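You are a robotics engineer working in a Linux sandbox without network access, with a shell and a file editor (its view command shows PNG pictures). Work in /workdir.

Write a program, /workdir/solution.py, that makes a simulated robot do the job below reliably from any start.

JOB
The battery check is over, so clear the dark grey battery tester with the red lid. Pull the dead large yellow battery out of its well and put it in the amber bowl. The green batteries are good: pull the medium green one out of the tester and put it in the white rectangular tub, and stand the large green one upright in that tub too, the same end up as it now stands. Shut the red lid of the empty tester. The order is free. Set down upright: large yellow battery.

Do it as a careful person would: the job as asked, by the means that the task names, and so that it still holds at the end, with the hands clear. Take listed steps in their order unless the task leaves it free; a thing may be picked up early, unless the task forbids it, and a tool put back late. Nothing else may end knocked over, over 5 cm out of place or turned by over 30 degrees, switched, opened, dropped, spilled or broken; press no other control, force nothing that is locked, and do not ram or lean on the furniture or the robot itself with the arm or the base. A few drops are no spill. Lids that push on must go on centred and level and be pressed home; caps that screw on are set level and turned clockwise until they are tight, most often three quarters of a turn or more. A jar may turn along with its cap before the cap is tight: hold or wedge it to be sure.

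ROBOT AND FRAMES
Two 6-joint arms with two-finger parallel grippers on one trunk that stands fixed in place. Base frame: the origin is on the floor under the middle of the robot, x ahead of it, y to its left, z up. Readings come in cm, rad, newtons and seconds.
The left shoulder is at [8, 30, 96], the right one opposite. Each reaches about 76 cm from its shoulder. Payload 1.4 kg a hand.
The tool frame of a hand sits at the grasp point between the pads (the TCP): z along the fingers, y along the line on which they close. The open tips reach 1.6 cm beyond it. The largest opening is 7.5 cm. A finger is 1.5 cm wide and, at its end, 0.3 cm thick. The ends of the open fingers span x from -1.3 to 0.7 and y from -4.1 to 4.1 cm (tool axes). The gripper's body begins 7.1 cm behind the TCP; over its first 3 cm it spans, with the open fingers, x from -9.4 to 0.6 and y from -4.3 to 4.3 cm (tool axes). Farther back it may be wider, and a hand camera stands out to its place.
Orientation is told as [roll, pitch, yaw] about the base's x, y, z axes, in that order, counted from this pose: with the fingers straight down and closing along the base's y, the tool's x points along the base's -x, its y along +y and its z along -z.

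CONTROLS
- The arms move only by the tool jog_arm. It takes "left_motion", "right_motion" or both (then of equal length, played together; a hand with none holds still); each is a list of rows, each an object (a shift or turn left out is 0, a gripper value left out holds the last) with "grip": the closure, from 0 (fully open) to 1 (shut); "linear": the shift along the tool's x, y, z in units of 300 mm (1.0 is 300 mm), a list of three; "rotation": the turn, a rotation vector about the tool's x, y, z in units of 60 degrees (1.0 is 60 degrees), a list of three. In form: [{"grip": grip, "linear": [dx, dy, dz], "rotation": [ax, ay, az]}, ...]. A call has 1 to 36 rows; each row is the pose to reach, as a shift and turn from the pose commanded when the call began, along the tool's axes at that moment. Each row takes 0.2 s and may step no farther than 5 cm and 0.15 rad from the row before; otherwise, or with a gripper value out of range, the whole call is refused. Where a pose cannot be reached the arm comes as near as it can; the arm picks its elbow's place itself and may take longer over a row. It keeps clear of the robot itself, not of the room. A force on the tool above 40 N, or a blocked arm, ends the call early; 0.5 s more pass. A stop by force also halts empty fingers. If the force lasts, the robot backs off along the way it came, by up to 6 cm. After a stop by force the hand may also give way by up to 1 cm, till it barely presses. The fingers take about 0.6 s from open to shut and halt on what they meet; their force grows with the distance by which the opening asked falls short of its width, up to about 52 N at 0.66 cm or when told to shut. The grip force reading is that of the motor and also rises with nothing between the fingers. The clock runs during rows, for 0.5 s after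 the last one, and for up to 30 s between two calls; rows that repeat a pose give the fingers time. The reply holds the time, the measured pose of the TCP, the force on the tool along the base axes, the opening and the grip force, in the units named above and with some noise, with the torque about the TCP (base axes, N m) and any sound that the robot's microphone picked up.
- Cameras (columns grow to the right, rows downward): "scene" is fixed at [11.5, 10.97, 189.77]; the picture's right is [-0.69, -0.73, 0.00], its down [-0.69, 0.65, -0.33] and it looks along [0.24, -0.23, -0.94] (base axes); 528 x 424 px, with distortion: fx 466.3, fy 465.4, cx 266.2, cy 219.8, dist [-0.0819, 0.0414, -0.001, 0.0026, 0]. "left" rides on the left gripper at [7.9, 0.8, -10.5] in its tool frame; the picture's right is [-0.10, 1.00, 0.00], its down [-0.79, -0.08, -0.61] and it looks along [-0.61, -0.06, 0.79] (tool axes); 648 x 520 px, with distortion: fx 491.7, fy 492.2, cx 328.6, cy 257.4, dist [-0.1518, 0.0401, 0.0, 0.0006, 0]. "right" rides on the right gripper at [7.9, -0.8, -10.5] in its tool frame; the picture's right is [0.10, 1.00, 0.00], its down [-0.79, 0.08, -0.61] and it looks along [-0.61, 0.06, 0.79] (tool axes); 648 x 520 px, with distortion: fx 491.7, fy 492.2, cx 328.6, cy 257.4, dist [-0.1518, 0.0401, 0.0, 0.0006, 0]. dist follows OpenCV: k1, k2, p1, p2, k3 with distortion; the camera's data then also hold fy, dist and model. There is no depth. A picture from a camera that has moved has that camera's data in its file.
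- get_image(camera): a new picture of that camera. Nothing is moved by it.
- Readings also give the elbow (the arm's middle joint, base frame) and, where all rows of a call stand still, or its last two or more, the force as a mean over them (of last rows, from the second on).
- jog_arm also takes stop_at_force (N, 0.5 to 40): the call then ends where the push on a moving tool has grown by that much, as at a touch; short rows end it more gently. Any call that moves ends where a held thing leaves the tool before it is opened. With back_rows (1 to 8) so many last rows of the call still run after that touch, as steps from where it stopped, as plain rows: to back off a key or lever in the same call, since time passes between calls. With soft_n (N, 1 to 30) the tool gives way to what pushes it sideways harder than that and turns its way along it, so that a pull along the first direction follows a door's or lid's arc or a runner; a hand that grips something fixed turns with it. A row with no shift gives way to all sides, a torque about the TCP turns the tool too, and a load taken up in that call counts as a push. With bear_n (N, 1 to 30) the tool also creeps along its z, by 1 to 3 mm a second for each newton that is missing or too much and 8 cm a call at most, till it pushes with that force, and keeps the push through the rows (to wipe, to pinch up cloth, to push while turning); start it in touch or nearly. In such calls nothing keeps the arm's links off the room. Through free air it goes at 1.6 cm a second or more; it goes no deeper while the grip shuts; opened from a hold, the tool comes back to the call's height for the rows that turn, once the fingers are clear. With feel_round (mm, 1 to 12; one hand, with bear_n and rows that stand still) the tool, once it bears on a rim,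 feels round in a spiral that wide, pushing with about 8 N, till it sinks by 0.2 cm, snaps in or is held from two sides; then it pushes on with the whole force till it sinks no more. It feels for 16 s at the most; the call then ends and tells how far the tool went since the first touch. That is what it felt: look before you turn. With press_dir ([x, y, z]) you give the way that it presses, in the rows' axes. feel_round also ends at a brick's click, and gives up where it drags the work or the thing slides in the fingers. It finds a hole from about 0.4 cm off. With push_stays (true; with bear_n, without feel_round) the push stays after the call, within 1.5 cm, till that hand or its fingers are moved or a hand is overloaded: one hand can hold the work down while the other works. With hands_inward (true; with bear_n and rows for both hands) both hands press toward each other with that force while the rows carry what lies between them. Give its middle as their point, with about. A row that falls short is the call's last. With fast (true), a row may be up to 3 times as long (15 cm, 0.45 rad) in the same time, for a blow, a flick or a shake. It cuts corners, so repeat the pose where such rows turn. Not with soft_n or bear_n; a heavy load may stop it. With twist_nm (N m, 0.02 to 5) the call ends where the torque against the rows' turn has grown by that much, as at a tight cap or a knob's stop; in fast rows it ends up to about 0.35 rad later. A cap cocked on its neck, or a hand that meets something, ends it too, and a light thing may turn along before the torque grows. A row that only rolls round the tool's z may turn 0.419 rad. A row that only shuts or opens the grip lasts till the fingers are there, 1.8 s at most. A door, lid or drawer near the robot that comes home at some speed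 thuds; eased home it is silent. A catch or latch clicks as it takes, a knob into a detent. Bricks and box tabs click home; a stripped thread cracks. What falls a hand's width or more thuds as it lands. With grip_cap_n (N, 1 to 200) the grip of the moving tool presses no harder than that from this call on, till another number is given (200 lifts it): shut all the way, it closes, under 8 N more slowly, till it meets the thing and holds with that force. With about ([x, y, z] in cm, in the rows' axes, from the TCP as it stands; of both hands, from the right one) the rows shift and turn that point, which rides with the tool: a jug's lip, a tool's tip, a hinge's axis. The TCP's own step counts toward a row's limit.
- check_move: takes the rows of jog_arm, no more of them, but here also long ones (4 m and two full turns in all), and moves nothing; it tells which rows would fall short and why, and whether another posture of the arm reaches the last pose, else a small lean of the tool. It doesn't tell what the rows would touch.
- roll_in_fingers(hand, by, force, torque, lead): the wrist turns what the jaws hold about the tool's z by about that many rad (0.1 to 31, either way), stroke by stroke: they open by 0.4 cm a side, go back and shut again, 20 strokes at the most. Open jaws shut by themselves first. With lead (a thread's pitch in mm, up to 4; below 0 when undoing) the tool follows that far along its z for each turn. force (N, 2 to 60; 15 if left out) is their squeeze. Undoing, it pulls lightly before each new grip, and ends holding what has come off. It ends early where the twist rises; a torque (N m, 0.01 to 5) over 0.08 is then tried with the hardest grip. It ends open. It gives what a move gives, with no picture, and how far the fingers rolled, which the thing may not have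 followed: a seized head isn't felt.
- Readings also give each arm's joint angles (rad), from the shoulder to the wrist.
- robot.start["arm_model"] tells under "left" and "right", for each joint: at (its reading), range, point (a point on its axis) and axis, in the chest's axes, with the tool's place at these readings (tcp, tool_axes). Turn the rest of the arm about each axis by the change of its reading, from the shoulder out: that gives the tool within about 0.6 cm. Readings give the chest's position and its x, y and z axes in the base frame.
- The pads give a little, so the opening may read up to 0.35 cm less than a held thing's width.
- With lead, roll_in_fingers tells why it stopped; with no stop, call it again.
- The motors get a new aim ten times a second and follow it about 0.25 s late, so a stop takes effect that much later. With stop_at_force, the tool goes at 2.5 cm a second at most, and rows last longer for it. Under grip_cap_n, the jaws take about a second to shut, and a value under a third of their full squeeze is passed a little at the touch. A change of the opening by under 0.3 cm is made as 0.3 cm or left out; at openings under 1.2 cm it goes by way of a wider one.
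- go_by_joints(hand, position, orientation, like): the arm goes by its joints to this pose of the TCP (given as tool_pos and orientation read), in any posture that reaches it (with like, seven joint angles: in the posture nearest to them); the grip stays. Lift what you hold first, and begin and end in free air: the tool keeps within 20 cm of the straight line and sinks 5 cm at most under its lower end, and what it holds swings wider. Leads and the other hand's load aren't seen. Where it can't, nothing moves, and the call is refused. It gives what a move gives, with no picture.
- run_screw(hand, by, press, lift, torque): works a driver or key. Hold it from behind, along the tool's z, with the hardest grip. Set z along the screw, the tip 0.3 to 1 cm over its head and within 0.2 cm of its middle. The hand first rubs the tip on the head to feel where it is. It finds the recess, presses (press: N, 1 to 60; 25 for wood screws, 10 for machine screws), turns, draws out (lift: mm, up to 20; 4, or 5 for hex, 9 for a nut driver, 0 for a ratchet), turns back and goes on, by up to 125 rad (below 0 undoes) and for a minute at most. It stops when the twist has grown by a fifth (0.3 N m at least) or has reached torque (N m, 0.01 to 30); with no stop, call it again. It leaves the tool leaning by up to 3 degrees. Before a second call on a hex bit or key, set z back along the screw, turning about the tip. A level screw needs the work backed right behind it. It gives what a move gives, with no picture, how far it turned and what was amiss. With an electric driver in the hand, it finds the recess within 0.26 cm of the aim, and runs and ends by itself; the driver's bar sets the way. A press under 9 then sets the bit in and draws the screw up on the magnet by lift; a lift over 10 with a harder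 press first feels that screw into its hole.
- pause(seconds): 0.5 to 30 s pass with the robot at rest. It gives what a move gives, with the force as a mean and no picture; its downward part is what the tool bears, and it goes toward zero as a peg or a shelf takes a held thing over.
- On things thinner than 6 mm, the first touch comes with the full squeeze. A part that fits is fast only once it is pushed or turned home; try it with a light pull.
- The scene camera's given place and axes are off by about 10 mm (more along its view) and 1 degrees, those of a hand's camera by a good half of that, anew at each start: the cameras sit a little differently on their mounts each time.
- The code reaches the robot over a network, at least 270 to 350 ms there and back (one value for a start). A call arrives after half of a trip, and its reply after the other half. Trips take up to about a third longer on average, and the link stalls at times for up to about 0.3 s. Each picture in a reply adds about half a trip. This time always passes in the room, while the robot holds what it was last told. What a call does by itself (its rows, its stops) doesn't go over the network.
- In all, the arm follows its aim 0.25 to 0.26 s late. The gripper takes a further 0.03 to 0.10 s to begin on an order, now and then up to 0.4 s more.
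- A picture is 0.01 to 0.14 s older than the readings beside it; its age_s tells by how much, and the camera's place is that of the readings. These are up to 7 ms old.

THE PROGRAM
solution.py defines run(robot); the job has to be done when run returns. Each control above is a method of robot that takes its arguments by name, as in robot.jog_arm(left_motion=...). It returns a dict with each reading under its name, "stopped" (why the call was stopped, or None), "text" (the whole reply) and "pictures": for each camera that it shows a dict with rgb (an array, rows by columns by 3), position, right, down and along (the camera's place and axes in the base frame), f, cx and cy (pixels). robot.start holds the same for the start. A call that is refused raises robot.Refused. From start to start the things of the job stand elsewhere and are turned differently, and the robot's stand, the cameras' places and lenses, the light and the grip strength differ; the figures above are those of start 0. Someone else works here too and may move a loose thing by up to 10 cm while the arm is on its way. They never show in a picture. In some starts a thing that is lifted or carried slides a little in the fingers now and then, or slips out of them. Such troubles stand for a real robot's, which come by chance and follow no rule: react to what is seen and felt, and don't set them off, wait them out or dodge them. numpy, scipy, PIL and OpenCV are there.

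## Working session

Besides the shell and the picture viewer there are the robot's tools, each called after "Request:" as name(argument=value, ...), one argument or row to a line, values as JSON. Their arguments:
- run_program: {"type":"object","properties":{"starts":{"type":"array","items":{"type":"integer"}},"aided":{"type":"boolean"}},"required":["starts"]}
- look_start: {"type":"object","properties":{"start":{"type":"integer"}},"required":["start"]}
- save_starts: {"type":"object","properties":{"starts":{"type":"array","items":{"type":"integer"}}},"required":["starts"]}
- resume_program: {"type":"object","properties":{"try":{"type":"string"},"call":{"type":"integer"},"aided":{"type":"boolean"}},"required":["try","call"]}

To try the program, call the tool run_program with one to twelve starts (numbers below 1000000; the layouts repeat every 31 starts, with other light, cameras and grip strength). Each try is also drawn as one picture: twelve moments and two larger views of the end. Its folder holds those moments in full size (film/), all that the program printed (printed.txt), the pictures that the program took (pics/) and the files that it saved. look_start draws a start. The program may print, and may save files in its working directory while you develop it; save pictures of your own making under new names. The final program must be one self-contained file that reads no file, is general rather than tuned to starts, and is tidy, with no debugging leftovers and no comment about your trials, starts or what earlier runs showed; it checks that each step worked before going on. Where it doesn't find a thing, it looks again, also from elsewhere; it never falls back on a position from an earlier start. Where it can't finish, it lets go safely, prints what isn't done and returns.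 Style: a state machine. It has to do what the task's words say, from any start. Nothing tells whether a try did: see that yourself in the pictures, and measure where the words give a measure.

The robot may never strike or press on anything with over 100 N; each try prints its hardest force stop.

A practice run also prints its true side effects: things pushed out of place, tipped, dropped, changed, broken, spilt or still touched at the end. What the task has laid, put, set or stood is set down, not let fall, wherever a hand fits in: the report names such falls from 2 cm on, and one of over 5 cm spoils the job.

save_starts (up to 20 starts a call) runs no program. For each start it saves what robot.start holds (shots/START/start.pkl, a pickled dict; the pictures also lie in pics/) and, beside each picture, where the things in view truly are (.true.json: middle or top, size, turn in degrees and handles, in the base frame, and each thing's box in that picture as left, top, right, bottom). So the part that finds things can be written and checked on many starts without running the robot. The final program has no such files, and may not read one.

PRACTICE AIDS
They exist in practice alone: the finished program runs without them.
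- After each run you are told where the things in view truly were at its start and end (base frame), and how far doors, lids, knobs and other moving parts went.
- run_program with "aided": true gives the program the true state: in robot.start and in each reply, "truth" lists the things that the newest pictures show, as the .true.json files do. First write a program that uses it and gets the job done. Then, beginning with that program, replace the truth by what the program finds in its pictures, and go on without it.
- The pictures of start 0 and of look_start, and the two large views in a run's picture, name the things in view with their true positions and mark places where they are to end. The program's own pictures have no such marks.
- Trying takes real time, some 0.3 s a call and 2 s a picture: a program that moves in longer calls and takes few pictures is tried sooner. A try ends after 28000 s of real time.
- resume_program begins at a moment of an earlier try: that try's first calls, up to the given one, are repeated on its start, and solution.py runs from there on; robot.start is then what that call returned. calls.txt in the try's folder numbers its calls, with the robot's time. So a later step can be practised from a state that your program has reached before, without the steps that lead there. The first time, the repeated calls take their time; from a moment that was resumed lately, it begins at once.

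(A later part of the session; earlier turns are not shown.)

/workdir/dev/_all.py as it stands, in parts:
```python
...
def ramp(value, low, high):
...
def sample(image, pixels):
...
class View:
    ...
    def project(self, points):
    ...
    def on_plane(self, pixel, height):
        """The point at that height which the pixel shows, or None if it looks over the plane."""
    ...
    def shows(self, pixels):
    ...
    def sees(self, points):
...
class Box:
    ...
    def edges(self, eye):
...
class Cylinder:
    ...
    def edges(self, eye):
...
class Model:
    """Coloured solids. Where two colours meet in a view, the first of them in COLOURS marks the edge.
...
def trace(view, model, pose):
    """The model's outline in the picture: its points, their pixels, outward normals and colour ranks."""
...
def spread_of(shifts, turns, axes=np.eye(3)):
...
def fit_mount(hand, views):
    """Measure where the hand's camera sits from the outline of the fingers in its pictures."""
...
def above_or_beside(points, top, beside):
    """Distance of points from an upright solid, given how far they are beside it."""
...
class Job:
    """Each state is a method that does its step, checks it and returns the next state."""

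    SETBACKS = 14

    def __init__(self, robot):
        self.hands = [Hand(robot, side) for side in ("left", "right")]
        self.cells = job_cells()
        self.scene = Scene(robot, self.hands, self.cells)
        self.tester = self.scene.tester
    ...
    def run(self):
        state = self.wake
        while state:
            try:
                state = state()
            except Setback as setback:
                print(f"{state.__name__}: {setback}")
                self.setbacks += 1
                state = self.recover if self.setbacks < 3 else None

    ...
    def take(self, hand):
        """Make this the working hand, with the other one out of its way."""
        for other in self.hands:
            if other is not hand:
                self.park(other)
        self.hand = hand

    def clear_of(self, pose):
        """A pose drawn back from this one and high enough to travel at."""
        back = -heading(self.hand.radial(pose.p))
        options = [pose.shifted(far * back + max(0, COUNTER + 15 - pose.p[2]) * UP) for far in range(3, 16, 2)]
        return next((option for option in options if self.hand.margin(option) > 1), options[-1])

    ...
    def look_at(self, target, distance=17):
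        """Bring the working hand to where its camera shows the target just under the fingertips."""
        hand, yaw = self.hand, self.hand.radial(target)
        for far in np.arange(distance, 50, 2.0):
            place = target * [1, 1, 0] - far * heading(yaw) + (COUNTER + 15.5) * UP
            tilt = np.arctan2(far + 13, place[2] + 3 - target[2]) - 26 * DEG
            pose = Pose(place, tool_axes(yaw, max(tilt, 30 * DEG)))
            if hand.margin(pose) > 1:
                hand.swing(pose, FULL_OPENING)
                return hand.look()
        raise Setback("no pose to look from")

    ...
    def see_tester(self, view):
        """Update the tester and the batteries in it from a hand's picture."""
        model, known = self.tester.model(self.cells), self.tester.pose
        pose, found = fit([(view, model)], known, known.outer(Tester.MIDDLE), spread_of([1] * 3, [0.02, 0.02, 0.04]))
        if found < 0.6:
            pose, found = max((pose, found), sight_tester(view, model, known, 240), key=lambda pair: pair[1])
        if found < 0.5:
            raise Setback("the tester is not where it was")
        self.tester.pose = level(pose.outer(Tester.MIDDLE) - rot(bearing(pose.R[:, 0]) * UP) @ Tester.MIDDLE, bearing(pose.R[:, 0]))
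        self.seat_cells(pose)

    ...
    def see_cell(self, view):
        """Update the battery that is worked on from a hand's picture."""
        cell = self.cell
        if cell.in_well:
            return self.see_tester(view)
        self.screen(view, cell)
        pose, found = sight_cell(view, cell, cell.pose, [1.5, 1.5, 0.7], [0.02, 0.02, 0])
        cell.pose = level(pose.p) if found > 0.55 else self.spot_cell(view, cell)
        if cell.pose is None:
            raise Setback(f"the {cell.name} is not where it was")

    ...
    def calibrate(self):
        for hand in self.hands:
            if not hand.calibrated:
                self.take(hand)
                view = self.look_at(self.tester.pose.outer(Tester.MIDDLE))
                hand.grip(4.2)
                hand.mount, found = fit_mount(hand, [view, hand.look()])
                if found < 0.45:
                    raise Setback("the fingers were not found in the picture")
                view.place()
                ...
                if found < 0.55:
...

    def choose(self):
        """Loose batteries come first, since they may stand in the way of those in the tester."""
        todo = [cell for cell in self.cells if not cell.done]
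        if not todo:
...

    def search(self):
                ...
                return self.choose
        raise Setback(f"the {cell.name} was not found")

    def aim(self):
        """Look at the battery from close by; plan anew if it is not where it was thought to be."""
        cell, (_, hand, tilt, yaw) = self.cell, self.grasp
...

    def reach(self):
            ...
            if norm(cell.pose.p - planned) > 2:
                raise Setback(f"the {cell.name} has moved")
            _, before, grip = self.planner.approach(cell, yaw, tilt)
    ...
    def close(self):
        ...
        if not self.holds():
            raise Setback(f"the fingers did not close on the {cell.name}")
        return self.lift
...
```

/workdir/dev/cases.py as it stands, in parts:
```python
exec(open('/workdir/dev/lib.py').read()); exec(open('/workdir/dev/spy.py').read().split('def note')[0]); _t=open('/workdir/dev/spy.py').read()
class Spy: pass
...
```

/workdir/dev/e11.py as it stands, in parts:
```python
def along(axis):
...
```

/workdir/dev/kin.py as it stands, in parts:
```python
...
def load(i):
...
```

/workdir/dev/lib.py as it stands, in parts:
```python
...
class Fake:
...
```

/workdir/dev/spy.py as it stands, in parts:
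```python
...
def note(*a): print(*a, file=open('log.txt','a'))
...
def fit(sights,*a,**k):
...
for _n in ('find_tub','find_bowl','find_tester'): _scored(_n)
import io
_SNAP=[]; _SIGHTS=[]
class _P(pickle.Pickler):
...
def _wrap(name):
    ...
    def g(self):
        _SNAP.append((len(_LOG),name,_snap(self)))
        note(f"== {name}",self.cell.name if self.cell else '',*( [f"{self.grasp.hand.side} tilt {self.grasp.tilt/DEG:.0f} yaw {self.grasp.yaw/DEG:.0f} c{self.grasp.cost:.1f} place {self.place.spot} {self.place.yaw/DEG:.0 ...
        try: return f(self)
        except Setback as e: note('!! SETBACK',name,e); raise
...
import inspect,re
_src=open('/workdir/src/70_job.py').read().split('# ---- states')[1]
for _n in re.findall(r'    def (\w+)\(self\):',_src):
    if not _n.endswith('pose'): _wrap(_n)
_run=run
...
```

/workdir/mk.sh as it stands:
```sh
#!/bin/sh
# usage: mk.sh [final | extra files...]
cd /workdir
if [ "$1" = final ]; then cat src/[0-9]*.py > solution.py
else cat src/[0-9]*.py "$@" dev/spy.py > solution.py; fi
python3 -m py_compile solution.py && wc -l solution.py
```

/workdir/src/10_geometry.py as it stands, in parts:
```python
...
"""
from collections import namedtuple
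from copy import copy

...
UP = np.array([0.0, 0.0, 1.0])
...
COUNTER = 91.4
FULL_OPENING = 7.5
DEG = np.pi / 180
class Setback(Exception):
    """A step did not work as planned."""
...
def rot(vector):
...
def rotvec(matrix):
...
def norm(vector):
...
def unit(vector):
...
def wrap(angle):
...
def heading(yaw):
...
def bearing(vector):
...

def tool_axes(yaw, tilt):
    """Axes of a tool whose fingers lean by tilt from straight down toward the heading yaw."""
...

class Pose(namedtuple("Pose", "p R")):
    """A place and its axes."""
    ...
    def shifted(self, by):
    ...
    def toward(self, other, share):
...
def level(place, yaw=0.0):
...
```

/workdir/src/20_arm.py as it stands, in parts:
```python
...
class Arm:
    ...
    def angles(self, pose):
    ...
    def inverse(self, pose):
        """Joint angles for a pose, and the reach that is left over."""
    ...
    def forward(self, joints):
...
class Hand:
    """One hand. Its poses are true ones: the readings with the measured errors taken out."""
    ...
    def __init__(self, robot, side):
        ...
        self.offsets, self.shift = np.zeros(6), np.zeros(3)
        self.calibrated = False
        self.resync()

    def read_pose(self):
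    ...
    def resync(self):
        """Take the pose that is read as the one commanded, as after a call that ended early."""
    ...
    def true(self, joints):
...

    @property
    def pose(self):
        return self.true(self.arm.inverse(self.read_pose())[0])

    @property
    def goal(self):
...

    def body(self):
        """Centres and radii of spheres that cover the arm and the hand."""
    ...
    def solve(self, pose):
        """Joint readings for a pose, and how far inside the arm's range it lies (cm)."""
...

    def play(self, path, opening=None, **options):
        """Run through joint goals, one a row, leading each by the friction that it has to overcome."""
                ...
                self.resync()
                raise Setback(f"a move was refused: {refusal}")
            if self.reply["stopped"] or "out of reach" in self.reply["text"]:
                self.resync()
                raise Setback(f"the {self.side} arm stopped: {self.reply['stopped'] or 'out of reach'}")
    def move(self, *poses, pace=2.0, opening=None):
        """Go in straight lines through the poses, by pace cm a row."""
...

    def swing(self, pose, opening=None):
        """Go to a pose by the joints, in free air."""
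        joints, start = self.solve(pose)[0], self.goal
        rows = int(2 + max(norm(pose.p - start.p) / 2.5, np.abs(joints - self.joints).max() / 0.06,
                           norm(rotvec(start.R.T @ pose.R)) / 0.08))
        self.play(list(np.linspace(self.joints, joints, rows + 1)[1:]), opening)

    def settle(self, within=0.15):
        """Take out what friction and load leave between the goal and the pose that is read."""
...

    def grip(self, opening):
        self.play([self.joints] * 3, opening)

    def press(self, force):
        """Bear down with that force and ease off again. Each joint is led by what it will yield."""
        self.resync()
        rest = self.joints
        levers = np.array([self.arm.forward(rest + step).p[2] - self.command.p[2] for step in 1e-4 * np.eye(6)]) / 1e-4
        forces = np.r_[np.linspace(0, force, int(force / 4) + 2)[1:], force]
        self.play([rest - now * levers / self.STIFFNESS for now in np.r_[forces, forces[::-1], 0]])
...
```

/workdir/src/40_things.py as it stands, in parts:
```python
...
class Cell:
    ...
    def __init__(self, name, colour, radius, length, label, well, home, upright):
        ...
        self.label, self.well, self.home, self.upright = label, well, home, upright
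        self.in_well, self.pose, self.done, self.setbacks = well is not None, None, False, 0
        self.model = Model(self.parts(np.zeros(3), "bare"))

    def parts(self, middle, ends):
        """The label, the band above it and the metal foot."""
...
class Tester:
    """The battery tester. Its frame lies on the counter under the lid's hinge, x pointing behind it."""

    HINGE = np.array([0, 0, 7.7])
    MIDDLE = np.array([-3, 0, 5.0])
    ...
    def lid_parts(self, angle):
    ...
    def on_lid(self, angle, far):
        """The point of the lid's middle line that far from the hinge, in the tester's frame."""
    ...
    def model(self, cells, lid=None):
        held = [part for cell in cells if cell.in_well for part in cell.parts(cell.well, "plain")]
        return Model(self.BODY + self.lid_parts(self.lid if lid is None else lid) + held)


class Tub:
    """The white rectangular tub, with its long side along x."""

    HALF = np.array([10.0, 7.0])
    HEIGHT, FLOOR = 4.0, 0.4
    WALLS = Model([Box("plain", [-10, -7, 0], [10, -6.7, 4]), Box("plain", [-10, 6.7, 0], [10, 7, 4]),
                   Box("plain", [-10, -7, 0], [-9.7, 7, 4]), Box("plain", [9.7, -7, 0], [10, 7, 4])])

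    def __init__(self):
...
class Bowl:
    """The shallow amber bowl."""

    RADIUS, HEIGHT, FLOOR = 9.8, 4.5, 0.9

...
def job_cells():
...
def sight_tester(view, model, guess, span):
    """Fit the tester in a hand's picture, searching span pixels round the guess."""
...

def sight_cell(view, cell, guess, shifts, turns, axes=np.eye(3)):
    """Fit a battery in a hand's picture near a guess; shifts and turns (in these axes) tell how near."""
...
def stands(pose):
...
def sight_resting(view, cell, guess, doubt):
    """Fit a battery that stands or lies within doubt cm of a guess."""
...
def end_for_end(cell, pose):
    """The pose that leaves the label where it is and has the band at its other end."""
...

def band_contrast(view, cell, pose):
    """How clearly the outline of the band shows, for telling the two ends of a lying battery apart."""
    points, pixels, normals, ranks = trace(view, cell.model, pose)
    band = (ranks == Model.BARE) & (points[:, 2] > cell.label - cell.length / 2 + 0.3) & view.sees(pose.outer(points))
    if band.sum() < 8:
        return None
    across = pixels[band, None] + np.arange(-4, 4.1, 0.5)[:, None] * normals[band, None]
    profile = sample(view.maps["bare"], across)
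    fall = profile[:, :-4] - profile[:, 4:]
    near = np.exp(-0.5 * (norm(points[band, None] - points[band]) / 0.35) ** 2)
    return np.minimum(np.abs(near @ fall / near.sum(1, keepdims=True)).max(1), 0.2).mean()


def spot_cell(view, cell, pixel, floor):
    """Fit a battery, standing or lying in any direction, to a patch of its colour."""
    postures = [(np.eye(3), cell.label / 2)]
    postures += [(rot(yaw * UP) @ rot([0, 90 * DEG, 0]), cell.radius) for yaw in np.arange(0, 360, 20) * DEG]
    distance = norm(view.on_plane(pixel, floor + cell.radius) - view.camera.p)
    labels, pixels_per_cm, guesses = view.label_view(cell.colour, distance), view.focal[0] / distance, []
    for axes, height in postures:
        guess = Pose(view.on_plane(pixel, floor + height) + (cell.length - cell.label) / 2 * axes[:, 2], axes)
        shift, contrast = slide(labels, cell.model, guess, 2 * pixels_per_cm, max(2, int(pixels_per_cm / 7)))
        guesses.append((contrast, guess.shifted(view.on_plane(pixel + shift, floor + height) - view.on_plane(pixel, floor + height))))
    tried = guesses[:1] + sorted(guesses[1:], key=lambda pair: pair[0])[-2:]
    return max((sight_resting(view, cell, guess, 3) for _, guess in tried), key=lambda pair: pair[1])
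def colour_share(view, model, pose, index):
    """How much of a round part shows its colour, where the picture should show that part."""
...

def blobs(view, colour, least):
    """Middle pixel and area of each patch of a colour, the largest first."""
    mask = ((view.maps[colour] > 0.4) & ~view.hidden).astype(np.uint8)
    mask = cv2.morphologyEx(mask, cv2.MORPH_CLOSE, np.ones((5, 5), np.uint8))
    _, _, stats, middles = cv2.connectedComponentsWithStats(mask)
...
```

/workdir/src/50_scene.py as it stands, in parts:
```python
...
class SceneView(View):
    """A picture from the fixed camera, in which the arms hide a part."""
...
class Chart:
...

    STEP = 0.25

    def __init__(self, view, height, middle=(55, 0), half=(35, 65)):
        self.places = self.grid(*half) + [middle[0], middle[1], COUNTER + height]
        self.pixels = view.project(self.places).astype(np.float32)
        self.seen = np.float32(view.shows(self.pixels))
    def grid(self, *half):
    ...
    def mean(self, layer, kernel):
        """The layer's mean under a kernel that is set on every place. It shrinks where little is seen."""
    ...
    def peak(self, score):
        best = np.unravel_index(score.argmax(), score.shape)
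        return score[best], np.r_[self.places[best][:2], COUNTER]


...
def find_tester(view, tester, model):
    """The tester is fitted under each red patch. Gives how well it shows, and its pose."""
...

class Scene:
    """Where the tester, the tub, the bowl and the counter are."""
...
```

```bash
cd /workdir; cp -r src dev/src_v1; python3 - <<'E'
import re
def sub(path, old, new):
    s=open(path).read(); assert s.count(old)==1,(path,old,s.count(old)); open(path,'w').write(s.replace(old,new))

sub('src/10_geometry.py','''from collections import namedtuple
''','''from collections import Counter, namedtuple
''')
sub('src/10_geometry.py','''def tool_axes(yaw, tilt):''','''def between(start, end):
    """The shortest turn, as a rotation vector, from one direction to another."""
    normal = np.cross(start, end)
    return unit(normal) * np.arctan2(norm(normal), start @ end)


def without(vector, direction):
    return vector - (vector @ direction) * direction


def tool_axes(yaw, tilt):''')
sub('src/10_geometry.py','''class Pose(namedtuple''','''def ahead(axes):
    """The level direction in which the fingers of a tool point."""
    return heading(bearing(axes[:, 2]))


class Pose(namedtuple''')

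p='src/20_arm.py'
sub(p,'''        self.calibrated = False
''','''        self.calibrated = self.heard_click = False
''')
sub(p,'''                raise Setback(f"a move was refused: {refusal}")
''','''                raise Setback(f"a move was refused: {refusal}")
            self.heard_click |= "click" in self.reply["text"]
''')
sub(p,'''    def body(self):''','''    @property
    def squeeze(self):
        return self.reply[self.side + "_finger_force"]

    def body(self):''')
sub(p,'''    def play(self, path, opening=None, **options):''','''    def within_reach(self, pose):
        """The pose, drawn toward the arm's base as far as is needed."""
        options = [pose.shifted(-far * heading(self.radial(pose.p))) for far in range(16)]
        return next((option for option in options if self.margin(option) > 1), options[-1])

    def play(self, path, opening=None, **options):''')
sub(p,'''    def grip(self, opening):
        self.play([self.joints] * 3, opening)

    def press(self, force):
        """Bear down with that force and ease off again. Each joint is led by what it will yield."""
        self.resync()
        rest = self.joints
        levers = np.array([self.arm.forward(rest + step).p[2] - self.command.p[2] for step in 1e-4 * np.eye(6)]) / 1e-4
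''','''    def grip(self, opening, force=200):
        self.play([self.joints] * 3, opening, grip_cap_n=force)

    def touch_down(self, most):
        """Go down in short steps until the hand no longer follows. Gives whether it met something."""
        for _ in range(int(most / 0.7)):
            high = self.pose.p[2]
            self.move(self.goal.shifted(-0.7 * UP), pace=0.35)
            if high - self.pose.p[2] < 0.25 and self.pose.p[2] - self.goal.p[2] > 0.9:
                return True
        return False

    def press(self, force):
        """Bear down with that force and ease off again. Each joint is led by what it will yield."""
        rest, self.sag = self.arm.inverse(self.read_pose())[0], np.zeros(6)
        levers = np.array([self.arm.forward(rest + step).p[2] for step in 1e-4 * np.eye(6)])
        levers = (levers - self.arm.forward(rest).p[2]) / 1e-4
''')

p='src/40_things.py'
sub(p,'''        self.in_well, self.pose, self.done, self.setbacks = well is not None, None, False, 0
        self.model = Model(self.parts(np.zeros(3), "bare"))
''','''        self.in_well, self.set_down = well is not None, False
        self.pose = self.last_place = None
        self.model = Model(self.parts(np.zeros(3), "bare"))
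        self.rims = np.array([radius * heading(angle) + share * length * UP
                              for angle in np.arange(8) * 45 * DEG for share in (-0.5, 0, 0.5)])

    def lose(self, place):
        self.in_well, self.pose, self.last_place = False, None, place

    def height(self, pose):
        """How high the middle is over the floor when the battery rests like this."""
        return self.length / 2 if stands(pose) else self.radius
''')
sub(p,'''    HINGE = np.array([0, 0, 7.7])''','''    NAME, LEAST_SCORE = "tester", 0.5
    HINGE = np.array([0, 0, 7.7])''')
sub(p,'''        return Model(self.BODY + self.lid_parts(self.lid if lid is None else lid) + held)
''','''        return Model(self.BODY + self.lid_parts(self.lid if lid is None else lid) + held)

    def blocks(self):
        """Back, front, half width and height of the base, the wells and the lid."""
        tab = self.on_lid(self.lid, 6.2)
        return [(0.4, -7.9, 6, 2.5), (0.4, -5.1, 5.5, 3.9), (max(0.4, tab[0]), min(-0.4, tab[0]), 5.5, tab[2] + 0.2)]

    def depth(self, points):
        """How far inside the base the points lie, seen from above."""
        return ([4.15, 6] - np.abs(self.pose.inner(points)[..., :2] + [3.75, 0])).min(-1)
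''')
sub(p,'''    HALF = np.array([10.0, 7.0])
    HEIGHT, FLOOR = 4.0, 0.4''','''    NAME, LEAST_SCORE = "tub", 0.47
    HALF = np.array([10.0, 7.0])
    HEIGHT, FLOOR, WALL = 4.0, 0.4, 0.8''')
sub(p,'''    RADIUS, HEIGHT, FLOOR = 9.8, 4.5, 0.9''','''    NAME, LEAST_SCORE = "bowl", 0.55
    RADIUS, HEIGHT, FLOOR, WALL = 9.8, 4.5, 0.9, 2.0''')
sub(p,'''def sight_cell(view, cell, guess, shifts''','''def lid_angle(view, tester, pose):
    """The angle at which the lid's outline meets most red edges."""
    def match(angle):
        _, pixels, normals, ranks = trace(view, tester.model([], angle), pose)
        red = (ranks == 0) & view.shows(pixels)
        inner, outer = (sample(view.maps["red"], pixels[red] + side * normals[red]) for side in (-2.5, 2.5))
        return (inner - outer).sum() / (red.sum() + 20)

    return max(np.arange(0, 101) * DEG, key=match)


def sight_cell(view, cell, guess, shifts''')
s=open(p).read()
a=s.index('def band_contrast'); b=s.index('def spot_cell')
s=s[:a]+'''def band_contrast(view, cell, pose):
    """How clearly the outline of the band shows, or None if it is out of view."""
    points, pixels, normals, ranks = trace(view, cell.model, pose)
    band = (ranks == Model.BARE) & (points[:, 2] > cell.label - cell.length / 2 + 0.3) & view.sees(pose.outer(points))
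    if band.sum() < 8:
        return None
    across = pixels[band, None] + np.arange(-4, 4.1, 0.5)[:, None] * normals[band, None]
    profile = sample(view.maps["bare"], across)
    fall = profile[:, :-4] - profile[:, 4:]
    near = np.exp(-0.5 * (norm(points[band, None] - points[band]) / 0.35) ** 2)
    return np.minimum(np.abs(near @ fall / near.sum(1, keepdims=True)).max(1), 0.2).mean()


def end_evidence(view, cell):
    """How much a picture says that a lying battery has its band where it is thought to be, not at the other end."""
    sights = [sight_resting(view, cell, guess, 1) for guess in (cell.pose, end_for_end(cell, cell.pose))]
    contrasts = [band_contrast(view, cell, pose) for pose, _ in sights]
    if None in contrasts:
        return 0
    broadside = norm(np.cross(unit(cell.pose.p - view.camera.p), cell.pose.R[:, 2])) ** 2
    return broadside * (sights[0][1] - sights[1][1] + 3 * (contrasts[0] - contrasts[1]))


'''+s[b:]
s=s.replace('''        guesses.append((contrast, guess.shifted(view.on_plane(pixel + shift, floor + height) - view.on_plane(pixel, floor + height))))
''','''        shifted = view.on_plane(pixel + shift, floor + height)
        guesses.append((contrast, guess if shifted is None else guess.shifted(shifted - label)))
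''').replace('''        guess = Pose(view.on_plane(pixel, floor + height) + (cell.length - cell.label) / 2 * axes[:, 2], axes)
''','''        label = view.on_plane(pixel, floor + height)
        guess = Pose(label + (cell.length - cell.label) / 2 * axes[:, 2], axes)
''')
s=s.replace('''def blobs(view, colour, least):
    """Middle pixel and area of each patch of a colour, the largest first."""
    mask = ((view.maps[colour] > 0.4) & ~view.hidden).astype(np.uint8)
''','''def blobs(view, colour, least, known=()):
    """Middle pixel and area of each patch of a colour, the largest first. Known batteries are left out."""
    mask = ((view.maps[colour] > 0.4) & ~view.hidden).astype(np.uint8)
    for cell in known:
        corners = view.project(cell.pose.outer(1.15 * cell.rims)).astype(np.int32)
        cv2.fillConvexPoly(mask, cv2.convexHull(corners), 0)
''')
open(p,'w').write(s)

p='src/50_scene.py'
s=open(p).read()
s=s.replace('''    STEP = 0.25

    def __init__(self, view, height, middle=(55, 0), half=(35, 65)):
        self.places = self.grid(*half) + [middle[0], middle[1], COUNTER + height]
''','''    STEP, BORDER = 0.25, 14

    def __init__(self, view, height, middle=(55, 0), half=(25, 55)):
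        self.places = self.grid(*np.add(half, self.BORDER)) + [middle[0], middle[1], COUNTER + height]
''').replace('''        best = np.unravel_index(score.argmax(), score.shape)
        return score[best], np.r_[self.places[best][:2], COUNTER]
''','''        inside = (slice(int(self.BORDER / self.STEP), -int(self.BORDER / self.STEP)),) * 2
        best = np.unravel_index(score[inside].argmax(), score[inside].shape)
        return score[inside][best], np.r_[self.places[inside][best][:2], COUNTER]
''')
s=s[:s.index('class Scene:')]+'''def above_or_beside(height, top, beside):
    """Distance from an upright solid, given the height of a point and how far it is beside the solid."""
    above = height - top
    return np.where((above > 0) & (beside > 0), np.hypot(above, beside), np.maximum(above, beside))


class Scene:
    """What is known of the things on the counter, and how pictures update it."""

    def __init__(self, robot, hands):
        self.robot, self.hands, self.cells = robot, hands, job_cells()
        self.tester, self.tub, self.bowl = Tester(), Tub(), Bowl()
        self.counter = None

    # ---- what is known

    def home(self, cell):
        return getattr(self, cell.home)

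    def others(self, cell):
        return [other for other in self.cells if other is not cell and other.pose is not None]

    def is_done(self, cell):
        return (cell.set_down and cell.pose is not None and self.home(cell).depth(cell.pose.p) > 0
                and (stands(cell.pose) or not cell.upright))

    def floor_at(self, points):
        in_bowl = self.bowl.depth(points)
        return (COUNTER + Tub.FLOOR * (self.tub.depth(points) > 0) + 2.5 * (self.tester.depth(points) > 0.5)
                + (Bowl.FLOOR + 3 * ramp(-in_bowl, -5, 0) ** 2) * (in_bowl > 0.5))

    def room(self, points, cell):
        """How far the points are from walls, tester and other batteries, less the doubt about their places."""
        high, rooms = points[..., 2] - COUNTER, []
        for home in (self.tub, self.bowl):
            beside = np.abs(home.depth(points) - home.WALL / 2) - home.WALL / 2
            rooms.append(above_or_beside(high, home.HEIGHT, beside) - 0.7)
        for other in self.others(cell):
            if not (other.in_well and cell.in_well):
                local = other.pose.inner(points)
                beside = norm(local[..., :2]) - other.radius
                rooms.append(above_or_beside(np.abs(local[..., 2]), other.length / 2, beside) - 0.4)
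        x, y, _ = np.moveaxis(self.tester.pose.inner(points), -1, 0)
        for back, front, wide, top in self.tester.blocks()[:1 if cell.in_well else 3]:
            rooms.append(above_or_beside(high, top, np.max([x - back, front - x, np.abs(y) - wide], 0)) - 0.3)
        return np.min(rooms, 0)

    def is_counter(self, spot):
        """Whether the counter, which is much paler than the floor, reaches well round this spot."""
        view = self.counter
        ring = view.project([spot + far * heading(angle) for far in (3, 4.5) for angle in np.arange(12) * 30 * DEG])
        pale = np.percentile(view.maps["pale"], 90) - 0.6
        return np.mean(view.shows(ring) & (sample(view.maps["pale"], ring) > pale)) > 0.9

    # ---- the tester, the tub and the bowl

    def look(self):
        return SceneView(self.robot.get_image(camera="scene")["pictures"]["scene"], self.hands)

    def find(self, view, thing, *region):
        if thing is self.tester:
            return find_tester(view, thing, thing.model(self.cells))
        return (find_tub if thing is self.tub else find_bowl)(view, *region)

    def relocate(self, thing, pose):
        """Give a thing a new pose. The batteries in it go along."""
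        for cell in self.cells:
            if thing is self.tester and cell.in_well:
                cell.pose = level(pose.outer(cell.well))
            elif thing is self.home(cell) and self.is_done(cell) and norm(pose.p - thing.pose.p) > 1:
                cell.pose = cell.pose.shifted(pose.p - thing.pose.p)
        thing.pose = pose

    def survey(self, view, things):
        """Find these things anew. Gives those that did not show."""
        missing = []
        for thing in things:
            score, pose = self.find(view, thing)
            if score > thing.LEAST_SCORE:
                self.relocate(thing, pose)
            else:
                missing.append(thing)
        return missing

    def follow(self, home):
        """Look whether the tub or bowl, which the arm may partly hide, has been moved. If so, take its new place."""
        view = self.look()
        (here, _), (best, pose) = (self.find(view, home, home.pose.p, (far, far)) for far in (1.5, 12))
        moved = best > max(here + 0.15, home.LEAST_SCORE)
        if moved:
            self.relocate(home, pose)
        return moved

    def see_tester(self, view, model=None):
        """Update the tester from a hand's picture. Gives its pose as this picture shows it."""
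        model, known = model or self.tester.model(self.cells), self.tester.pose
        pose, found = fit([(view, model)], known, known.outer(Tester.MIDDLE), spread_of([1] * 3, [0.02, 0.02, 0.04]))
        if found < 0.6:
            pose, found = max((pose, found), sight_tester(view, model, known, 240), key=lambda pair: pair[1])
        if found < 0.5:
            raise Setback("the tester is not where it was")
        upright = level(0 * UP, bearing(pose.R[:, 0]))
        self.tester.pose = upright.shifted(pose.outer(Tester.MIDDLE) - upright.outer(Tester.MIDDLE))
        for cell in self.cells:
            if cell.in_well:
                cell.pose = level(pose.outer(cell.well))
        return pose

    def see_lid(self, view):
        self.tester.lid = lid_angle(view, self.tester, self.see_tester(view, Model(Tester.BODY)))

    # ---- the batteries

    def see_well(self, view, cell):
        """Update the tester, and look whether this battery is in its well."""
        pose = self.see_tester(view)
        cell.in_well = colour_share(view, Model(cell.parts(cell.well, "plain") + Tester.BODY), pose, 0) > 0.5
        cell.pose = level(pose.outer(cell.well)) if cell.in_well else None
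        return cell.in_well

    def screen(self, view, cell):
        """Tell the view what may hide a part of this battery."""
        view.screens = [(Tub.WALLS, self.tub.pose), (self.tester.model([]), self.tester.pose)]
        view.screens += [(other.model, other.pose) for other in self.others(cell)]

    def rests(self, cell, pose):
        """Whether a battery in this pose is at about the height at which it would rest there."""
        return abs(pose.p[2] - self.floor_at(pose.p) - cell.height(pose)) < 1.6

    def see_cell(self, view, cell):
        """Update a battery from a hand's picture. Gives whether it is about where it was."""
        place = cell.pose.p
        if cell.in_well:
            there = self.see_well(view, cell)
        else:
            self.screen(view, cell)
            cell.pose, found = sight_resting(view, cell, cell.pose, 1.5)
            there = found > 0.55 and self.rests(cell, cell.pose)
        if not there:
            cell.lose(place)
        return there

    def spot(self, view, cell):
        """Search a hand's picture for a lost battery. Gives whether it was found."""
        self.screen(view, cell)
        for pixel, area in blobs(view, cell.colour, 150, self.others(cell))[:5]:
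            middle = view.on_plane(pixel, COUNTER + 2.5)
            if middle is None or norm(middle - view.camera.p) > 60 or view.on_plane(pixel, COUNTER + 7) is None:
                continue
            if 0.15 < area / (2 * cell.radius * cell.label * (view.focal[0] / norm(middle - view.camera.p)) ** 2) < 2.5:
                pose, found = spot_cell(view, cell, pixel, self.floor_at(middle))
                if found > 0.6 and self.rests(cell, pose):
                    cell.pose = pose
                    return True
        return False

    def take_stock(self, view):
        """Check the loose batteries that a hand's picture should show, and search it for the lost ones."""
        for cell in self.cells:
            if cell.pose is not None and not cell.in_well:
                self.screen(view, cell)
                if view.sees(cell.pose.outer(cell.rims)).mean() > 0.6 and norm(cell.pose.p - view.camera.p) < 42:
                    self.see_cell(view, cell)
        for cell in self.cells:
            if cell.pose is None:
                self.spot(view, cell)

    def patches(self, cell):
        """Places where the scene camera shows the colour of a lost battery, the likeliest first."""
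        view = self.look()
        near = self.tester.pose.p if cell.last_place is None else cell.last_place
        places = [view.on_plane(pixel, COUNTER + cell.radius)
                  for pixel, area in blobs(view, cell.colour, 15, self.others(cell)) if area < 900]
        return sorted((place for place in places if norm(place - near) < 35), key=lambda place: norm(place - near))


'''
open(p,'w').write(s)
E
cat > src/60_plan.py <<'E'
# ---------------------------------------------------------------- planning

Grasp = namedtuple("Grasp", "cost hand axes")
Place = namedtuple("Place", "cost spot axes final")


def hand_spheres(opening):
    """Spheres (x, y, z, radius in the tool frame) that cover the fingers, the gripper and its camera."""
    half = opening / 2
    finger = np.array([[0.2, half + 0.1, 1.3, 0.4], [0.1, half + 0.3, -1, 0.6], [-1.5, half + 0.3, -1, 0.6],
                       [-0.3, half + 0.8, -3, 1.0], [-0.6, half + 1.2, -5, 1.3], [-4, half + 1.2, -5, 1.3],
                       [-1.4, 3, -9, 2.1], [-7.4, 3, -9, 2.1]])
    return np.vstack([finger, finger * [1, -1, 1, 1], [[8.6, 0, -11.4, 2.2], [4, 0, -11.5, 1.2]]])


def cheapest(options):
    return min(options, key=lambda option: option.cost)


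def askew(pose, axes):
    """The angle by which a battery in this pose is not square to the line on which the fingers close."""
    return np.arcsin(min(1, abs(pose.R[:, 2] @ axes[:, 1])))


class Planner:
    """Chooses the hand and its axes for a grasp, the spot where the battery is set down, and the way there."""

    TILTS = np.arange(30, 69, 2.5) * DEG
    TURNS = np.array([0, -10, 10, -20, 20, -30, 30, -40, 40]) * DEG
    DEPTH, SHORT = 1.5, 0.3
    PIVOT, SQUARE = 2.0, 12 * DEG
    CARRY_HEIGHT = 6.2

    def __init__(self, hands, scene):
        self.hands, self.scene = hands, scene

    def rooms(self, poses, opening, cell, held=None):
        """The room that the hand, with the battery if it is held, has in each of these poses."""
        spheres = hand_spheres(opening)
        if held:
            spheres = np.vstack([spheres, np.c_[held.outer(cell.rims), np.zeros(len(cell.rims))]])
        points = np.array([pose.outer(spheres[:, :3]) for pose in poses])
        over_floor = points[..., 2] - self.scene.floor_at(points) + 2 * (spheres[:, 2] > -4)
        return (np.minimum(self.scene.room(points, cell), over_floor) - spheres[:, 3]).min(1)

    def cost(self, hand, poses, opening, cell):
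        margin = hand.margin(*poses)
        if margin < 0.4:
            return np.inf
        room = self.rooms(poses, opening, cell).min()
        return 0.5 * max(0, 2.5 - margin) + 2 * max(0, 1 - room) + 10 * max(0, -room)

    # ---- taking hold

    def opening(self, cell, axes):
        if cell.in_well or stands(cell.pose):
            return 2 * cell.radius + (0.8 if cell.in_well else 2.6)
        skew = askew(cell.pose, axes)
        return min(FULL_OPENING, (2 * cell.radius + 2 * np.sin(skew)) / np.cos(skew) + 1.6)

    def tip_room(self, cell, axes):
        """How far behind the axis of a lying battery the TCP has to stay for the fingertips to clear the floor."""
        dip = np.abs(axes[2]) @ [0.65, self.opening(cell, axes) / 2 + 0.27, 1.6]
        return max(0.85, (dip + 0.25 - cell.radius) / -axes[2, 2])

    def will_pivot(self, cell, axes):
        return cell.upright and not stands(cell.pose) and askew(cell.pose, axes) < self.SQUARE

    def standing_grip(self, cell, middle, axes):
        return Pose(middle + (cell.length / 2 - self.DEPTH) * UP - self.SHORT * ahead(axes), axes)

    def approach(self, cell, axes):
        """Poses to look from, to pause just before the battery, and to grip it."""
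        if stands(cell.pose):
            grip = self.standing_grip(cell, cell.pose.p, axes)
            before = grip.shifted(-3.6 * ahead(axes))
        else:
            point = cell.pose.outer(self.will_pivot(cell, axes) * self.PIVOT * UP)
            grip = Pose(point - self.tip_room(cell, axes) * axes[:, 2], axes)
            before = grip.shifted(-3 * axes[:, 2] + 1.5 * UP)
        if cell.in_well:
            return grip.shifted(6 * UP - 7 * ahead(axes)), before, grip
        tilt = np.arccos(-axes[2, 2])
        axes = rot(np.clip(tilt - 42 * DEG, 0, 12 * DEG) * np.cross(UP, ahead(axes))) @ axes
        look = Pose(cell.pose.p - axes @ [-2.5, 0, 11.5], axes)
        return look.shifted(max(0, COUNTER + 9 - look.p[2]) * UP), before, grip

    def well_cost(self, cell, yaw):
        """The fingers pass best between two batteries when the neighbour lies a little farther off."""
        turn = wrap(yaw - bearing(self.scene.tester.pose.R[:, 0]))
        for other in self.scene.others(cell):
            if other.in_well:
                away = turn * np.sign(other.well[1] - cell.well[1]) / DEG
                return (away - 8) ** 2 / 400 if -16 < away < 30 else np.inf
        return (turn / DEG) ** 2 / 1500 if abs(turn) < 36 * DEG else np.inf

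    def rate(self, cell, hand, axes, liking):
        if liking < np.inf:
            poses = self.approach(cell, axes)
            lifted = poses[2].shifted((3 if stands(cell.pose) else 5) * UP)
            liking += self.cost(hand, poses + (lifted,), self.opening(cell, axes), cell)
        return Grasp(liking, hand, axes)

    def standing_grasps(self, cell, hand):
        """The best grasp at each lean of the tool."""
        radial = hand.radial(cell.pose.p)
        likings = [0.8 * abs(turn) + (self.well_cost(cell, radial + turn) if cell.in_well else 0) for turn in self.TURNS]
        return [cheapest(self.rate(cell, hand, tool_axes(radial + turn, tilt), liking + abs(tilt - 45 * DEG))
                         for turn, liking in zip(self.TURNS, likings)) for tilt in self.TILTS]

    def lying_grasps(self, cell, hand):
        """The best grasp at each lean of the tool. Fingers that close askew turn the battery square."""
        grasps = []
        for tilt in np.arange(10, 56, 5) * DEG:
            options = [Grasp(np.inf, hand, None)]
            for turn in np.arange(-60, 61, 15) * DEG:
                upright = tool_axes(hand.radial(cell.pose.p) + turn, tilt)
                x, y, _ = cell.pose.R[:, 2] @ upright
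                for roll in np.array([1, 0.75, 0.5, 0.25, 0]) * np.arctan(y / (x or 1e-9)):
                    axes = upright @ rot(roll * UP)
                    skew, slope = askew(cell.pose, axes), abs(axes[2, 1])
                    if skew < 42 * DEG and self.tip_room(cell, axes) < 1.3:
                        liking = 5 * skew ** 2 + 8 * slope ** 2 + 0.6 * abs(turn) + 0.3 * abs(roll)
                        options.append(self.rate(cell, hand, axes, liking))
            grasps.append(cheapest(options))
        return grasps

    # ---- setting down

    def stance(self, cell, held, spot, axes):
        """The tool's pose, turned least from these axes, in which the held battery rests on the spot."""
        axis = axes @ held.R[:, 2]
        standing = cell.upright or axis[2] > 0.7
        axes = rot(between(axis, UP if standing else without(axis, UP))) @ axes
        return Pose(spot + (cell.length / 2 if standing else cell.radius) * UP - axes @ held.p, axes)

    def place_cost(self, cell, hand, held, spot, axes):
        down = self.stance(cell, held, spot, axes)
        return self.cost(hand, (down, down.shifted(5.5 * UP)), 2 * cell.radius + 1.8, cell)

    def place(self, cell, hand, held, axes, spots, final):
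        """The best of the (spot, liking) pairs for setting down a battery that is held with these axes."""
        best = Place(np.inf, None, None, final)
        for spot, liking in sorted(spots, key=lambda pair: pair[1]):
            for turn in np.array([0, -20, 20, -40, 40]) * DEG:
                cost = liking + 0.8 * abs(turn)
                if cost < best.cost:
                    turned = rot((hand.radial(spot) + turn - bearing(axes[:, 2])) * UP) @ axes
                    cost += self.place_cost(cell, hand, held, spot, turned)
                    best = cheapest([best, Place(cost, spot, turned, final)])
        return best

    def elbow_room(self, cell, spot):
        gaps = [norm((other.pose.p - spot)[:2]) for other in self.scene.others(cell)]
        return max(0, 7.5 - min(gaps, default=9)) ** 2 / 2

    def home_spots(self, cell, hand):
        """Spots in the battery's home. One that leaves room for another battery is liked better."""
        scene, home = self.scene, self.scene.home(cell)
        shared = any(other is not cell and other.home == cell.home and not scene.is_done(other) for other in scene.cells)
        spots = []
        for spot in home.spots():
            off = home.pose.inner(spot)
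            liking = 0.6 * max(0, 6 - home.depth(spot)) + 0.05 * norm(off[:2]) + self.elbow_room(cell, spot)
            if shared:
                liking += max(0, 4 - abs(off[0])) - 0.08 * (spot - home.pose.p) @ heading(hand.radial(spot)) + 0.5
            spots.append((spot, liking))
        return spots

    def relay_spots(self, cell):
        """Free spots on the counter from which the hand on the home's side can take the battery on."""
        scene = self.scene
        base = min((hand.arm.base for hand in self.hands), key=lambda base: norm(base - scene.home(cell).pose.p))
        spots = []
        for x in range(-21, 0, 3):
            for y in range(-18, 19, 3):
                spot = np.r_[scene.tester.pose.p[:2] + [x, y], COUNTER]
                room = -max(thing.depth(spot) for thing in (scene.tub, scene.bowl, scene.tester))
                if room > 3.5 and scene.is_counter(spot):
                    far = norm((spot - base)[:2])
                    spots.append((spot, 3 + 0.4 * max(0, 7 - room) + 0.3 * max(0, far - 54) + self.elbow_room(cell, spot)))
        return spots

    def best_place(self, cell, hand, held, axes, relays):
        home = self.place(cell, hand, held, axes, self.home_spots(cell, hand), True)
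        return cheapest([home, self.place(cell, hand, held, axes, relays, False)]) if home.cost > 3 else home

    def plan(self, cell, present):
        """The grasp that is cheapest together with its place, or None. The present hand is liked better."""
        relays, best, least = self.relay_spots(cell), None, 30
        grasps = [grasp._replace(cost=grasp.cost + (0 if hand is present else 0.4)) for hand in self.hands
                  for grasp in (self.standing_grasps if stands(cell.pose) else self.lying_grasps)(cell, hand)]
        for grasp in sorted(grasps, key=lambda grasp: grasp.cost):
            cost = grasp.cost
            if cost < least and (stands(cell.pose) or not cell.upright):
                held = squared(self.approach(cell, grasp.axes)[2].inverse() @ cell.pose)
                cost += self.best_place(cell, grasp.hand, held, grasp.axes, relays).cost
            if cost < least:
                best, least = grasp, cost
        return best

    # ---- carrying

    def route(self, cell, hand, held, down):
        """Poses that take the held battery over its spot with most room, and no higher than is needed."""
        def at_height(pose, height):
            return pose.shifted((COUNTER + height - (pose @ held).outer(cell.rims)[:, 2].min()) * UP)

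        start, best, least = hand.goal, None, np.inf
        for height in self.CARRY_HEIGHT + np.array([0, 2.5, 5]):
            for back, bow in ((0, 0), (4, 0), (0, 6), (4, 6), (4, 12)):
                first = at_height(start.shifted(-back * ahead(start.R)), height)
                last = at_height(down, height)
                middle = first.toward(last, 0.5)
                middle = hand.within_reach(middle.shifted(-bow * heading(hand.radial(middle.p))))
                way = [first, middle, last, at_height(down, self.CARRY_HEIGHT)]
                poses = [a.toward(b, share) for a, b in zip([start] + way, way)
                         for share in np.linspace(0, 1, int(norm(b.p - a.p) / 1.5) + 2)[1:]]
                cost = 0.5 * (height - self.CARRY_HEIGHT) + 0.1 * (back + bow)
                cost += (np.maximum(0, 1.5 - self.rooms(poses, 2 * cell.radius, cell, held)) ** 2).sum()
                if cost < least and hand.margin(*poses) > 0:
                    best, least = way, cost
        if best is None:
            raise Setback(f"there is no way for the {cell.name}")
        return best


def squared(held):
    """A battery's pose in the tool frame once the closing fingers have centred it and turned it square."""
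    axis = held.R[:, 2]
    return Pose(held.p * [1, 0, 1], rot(between(axis, axis * [1, 0, 1])) @ held.R)


E
cat > src/70_job.py <<'E'
# ---------------------------------------------------------------- the state machine

class Job:
    """Each state is a method that does its step, checks it and returns the next state."""

    CELL_TRIES, LID_TRIES, SETBACKS = 14, 4, 30

    def __init__(self, robot):
        self.hands = [Hand(robot, side) for side in ("left", "right")]
        self.scene = Scene(robot, self.hands)
        self.cells, self.tester = self.scene.cells, self.scene.tester
        self.planner = Planner(self.hands, self.scene)
        self.hand = self.hands[0]
        self.cell = self.axes = self.opening = self.place = self.held = None
        self.lid_shut, self.tries = False, Counter()

    def run(self):
        state, setbacks = self.wake, 0
        while state:
            try:
                state = state()
            except Setback as setback:
                print(f"{state.__name__}: {setback}")
                setbacks += 1
                state = self.recover if setbacks < self.SETBACKS else self.give_up if setbacks < self.SETBACKS + 3 else None
        left = [f"the {cell.name} is not set down in the {cell.home}" for cell in self.cells if not self.scene.is_done(cell)]
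        left += [] if self.lid_shut else ["the lid is not shut"]
        print("Not done: " + "; ".join(left) if left else "The job is done.")

    # ---- moves that the states share

    def clear_of(self, hand, pose):
        """A pose drawn back from this one and high enough to travel at."""
        return hand.within_reach(pose.shifted(max(0, COUNTER + 15 - pose.p[2]) * UP - 3 * heading(hand.radial(pose.p))))

    def withdraw(self, hand):
        """Lift the hand from among the things."""
        if hand.goal.p[2] < COUNTER + 9:
            hand.swing(hand.within_reach(hand.goal.shifted(5 * UP - 1.5 * ahead(hand.goal.R))), pace=1.0)
        if hand.goal.p[2] < COUNTER + 14:
            hand.swing(self.clear_of(hand, hand.goal), FULL_OPENING)

    def park(self, hand):
        yaw = np.sign(hand.arm.base[1]) * 35 * DEG
        rest = Pose(hand.arm.base * [1, 1, 0] + 24 * heading(yaw) + (COUNTER + 17) * UP, tool_axes(yaw, 30 * DEG))
        if norm(hand.goal.p - rest.p) > 2:
            self.withdraw(hand)
            hand.swing(rest)

    def take(self, hand):
        """Make this the working hand, with the other one out of its way."""
        for other in self.hands:
            if other is not hand:
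                self.park(other)
        self.hand = hand

    def nearest_hand(self, place):
        return min(self.hands, key=lambda hand: norm(hand.arm.base - place))

    def travel(self, pose):
        self.withdraw(self.hand)
        self.hand.swing(self.clear_of(self.hand, pose), FULL_OPENING)
        self.hand.move(pose)

    def look_at(self, target, distance, turn=0.0):
        """Bring the working hand to where its camera shows the target just under the fingertips."""
        hand, yaw = self.hand, self.hand.radial(target) + turn
        self.withdraw(hand)
        for far in np.arange(distance, 50, 2.0):
            place = target * [1, 1, 0] - far * heading(yaw) + (COUNTER + 15.5) * UP
            tilt = np.arctan2(far + 13, place[2] + 3 - target[2]) - 26 * DEG
            pose = Pose(place, tool_axes(yaw, max(tilt, 25 * DEG)))
            if hand.margin(pose) > 1 and (self.tester.pose is None or self.tester.depth(place) < -3):
                hand.swing(pose, FULL_OPENING)
                return hand.look()
        raise Setback("there is no pose to look from")

    def holds(self):
        return -0.55 < self.hand.width - 2 * self.cell.radius < 0.25

    def see_held(self, *swings):
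        """Update how the battery sits in the fingers. It may have swung round the pads by one of these angles."""
        if not self.holds():
            raise Setback(f"the {self.cell.name} is not in the fingers")
        view = self.hand.look()
        guesses = [view.tool @ self.held.turned([0, swing, 0], 0.85 * UP) for swing in swings or [0]]
        pose, found = max((sight_cell(view, self.cell, guess, [0.7, 0.2, 0.7], [0.04, 0.15, 0.04], view.tool.R)
                           for guess in guesses), key=lambda pair: pair[1])
        if found > 0.45:
            self.held = view.tool.inverse() @ pose

    def swing_to_hang(self):
        """The turn round the pads that would leave the held battery hanging straight."""
        return between(self.held.R[:, 2] * [1, 0, 1], self.hand.pose.R[2] * [1, 0, 1])[1]

    # ---- states: getting to know the place

    def wake(self):
        for hand in self.hands:
            self.park(hand)
        return self.survey

    def survey(self):
        """Map the counter. What the scene camera does not show is looked for with the hands."""
        scene, self.cell = self.scene, None
        for hand in self.hands:
            self.park(hand)
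        scene.counter = scene.look()
        missing = scene.survey(scene.counter, [scene.tester, scene.tub, scene.bowl])
        for side in (30, 0, -30):
            if missing:
                target = np.array([58, side, COUNTER])
                self.take(self.nearest_hand(target))
                missing = scene.survey(self.look_at(target, 22), missing)
        if missing:
            raise Setback(f"the {missing[0].NAME} was not found")
        return self.calibrate

    def calibrate(self):
        """Measure the errors of each hand against the tester."""
        scene = self.scene
        for hand in self.hands:
            if not hand.calibrated:
                self.take(hand)
                view = self.look_at(self.tester.pose.outer(Tester.MIDDLE), 17)
                hand.grip(4.2)
                hand.mount, found = fit_mount(hand, [view, hand.look()])
                if found < 0.45:
                    raise Setback("the fingers were not found in the picture")
                view.place()
                seen, found = sight_tester(view, self.tester.model(self.cells), self.tester.pose, 200)
                score, now = scene.find(scene.look(), self.tester)
                if found < 0.55 or (score > Tester.LEAST_SCORE and norm(now.p - self.tester.pose.p) > 1.5):
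                    raise Setback("the tester is not where it was")
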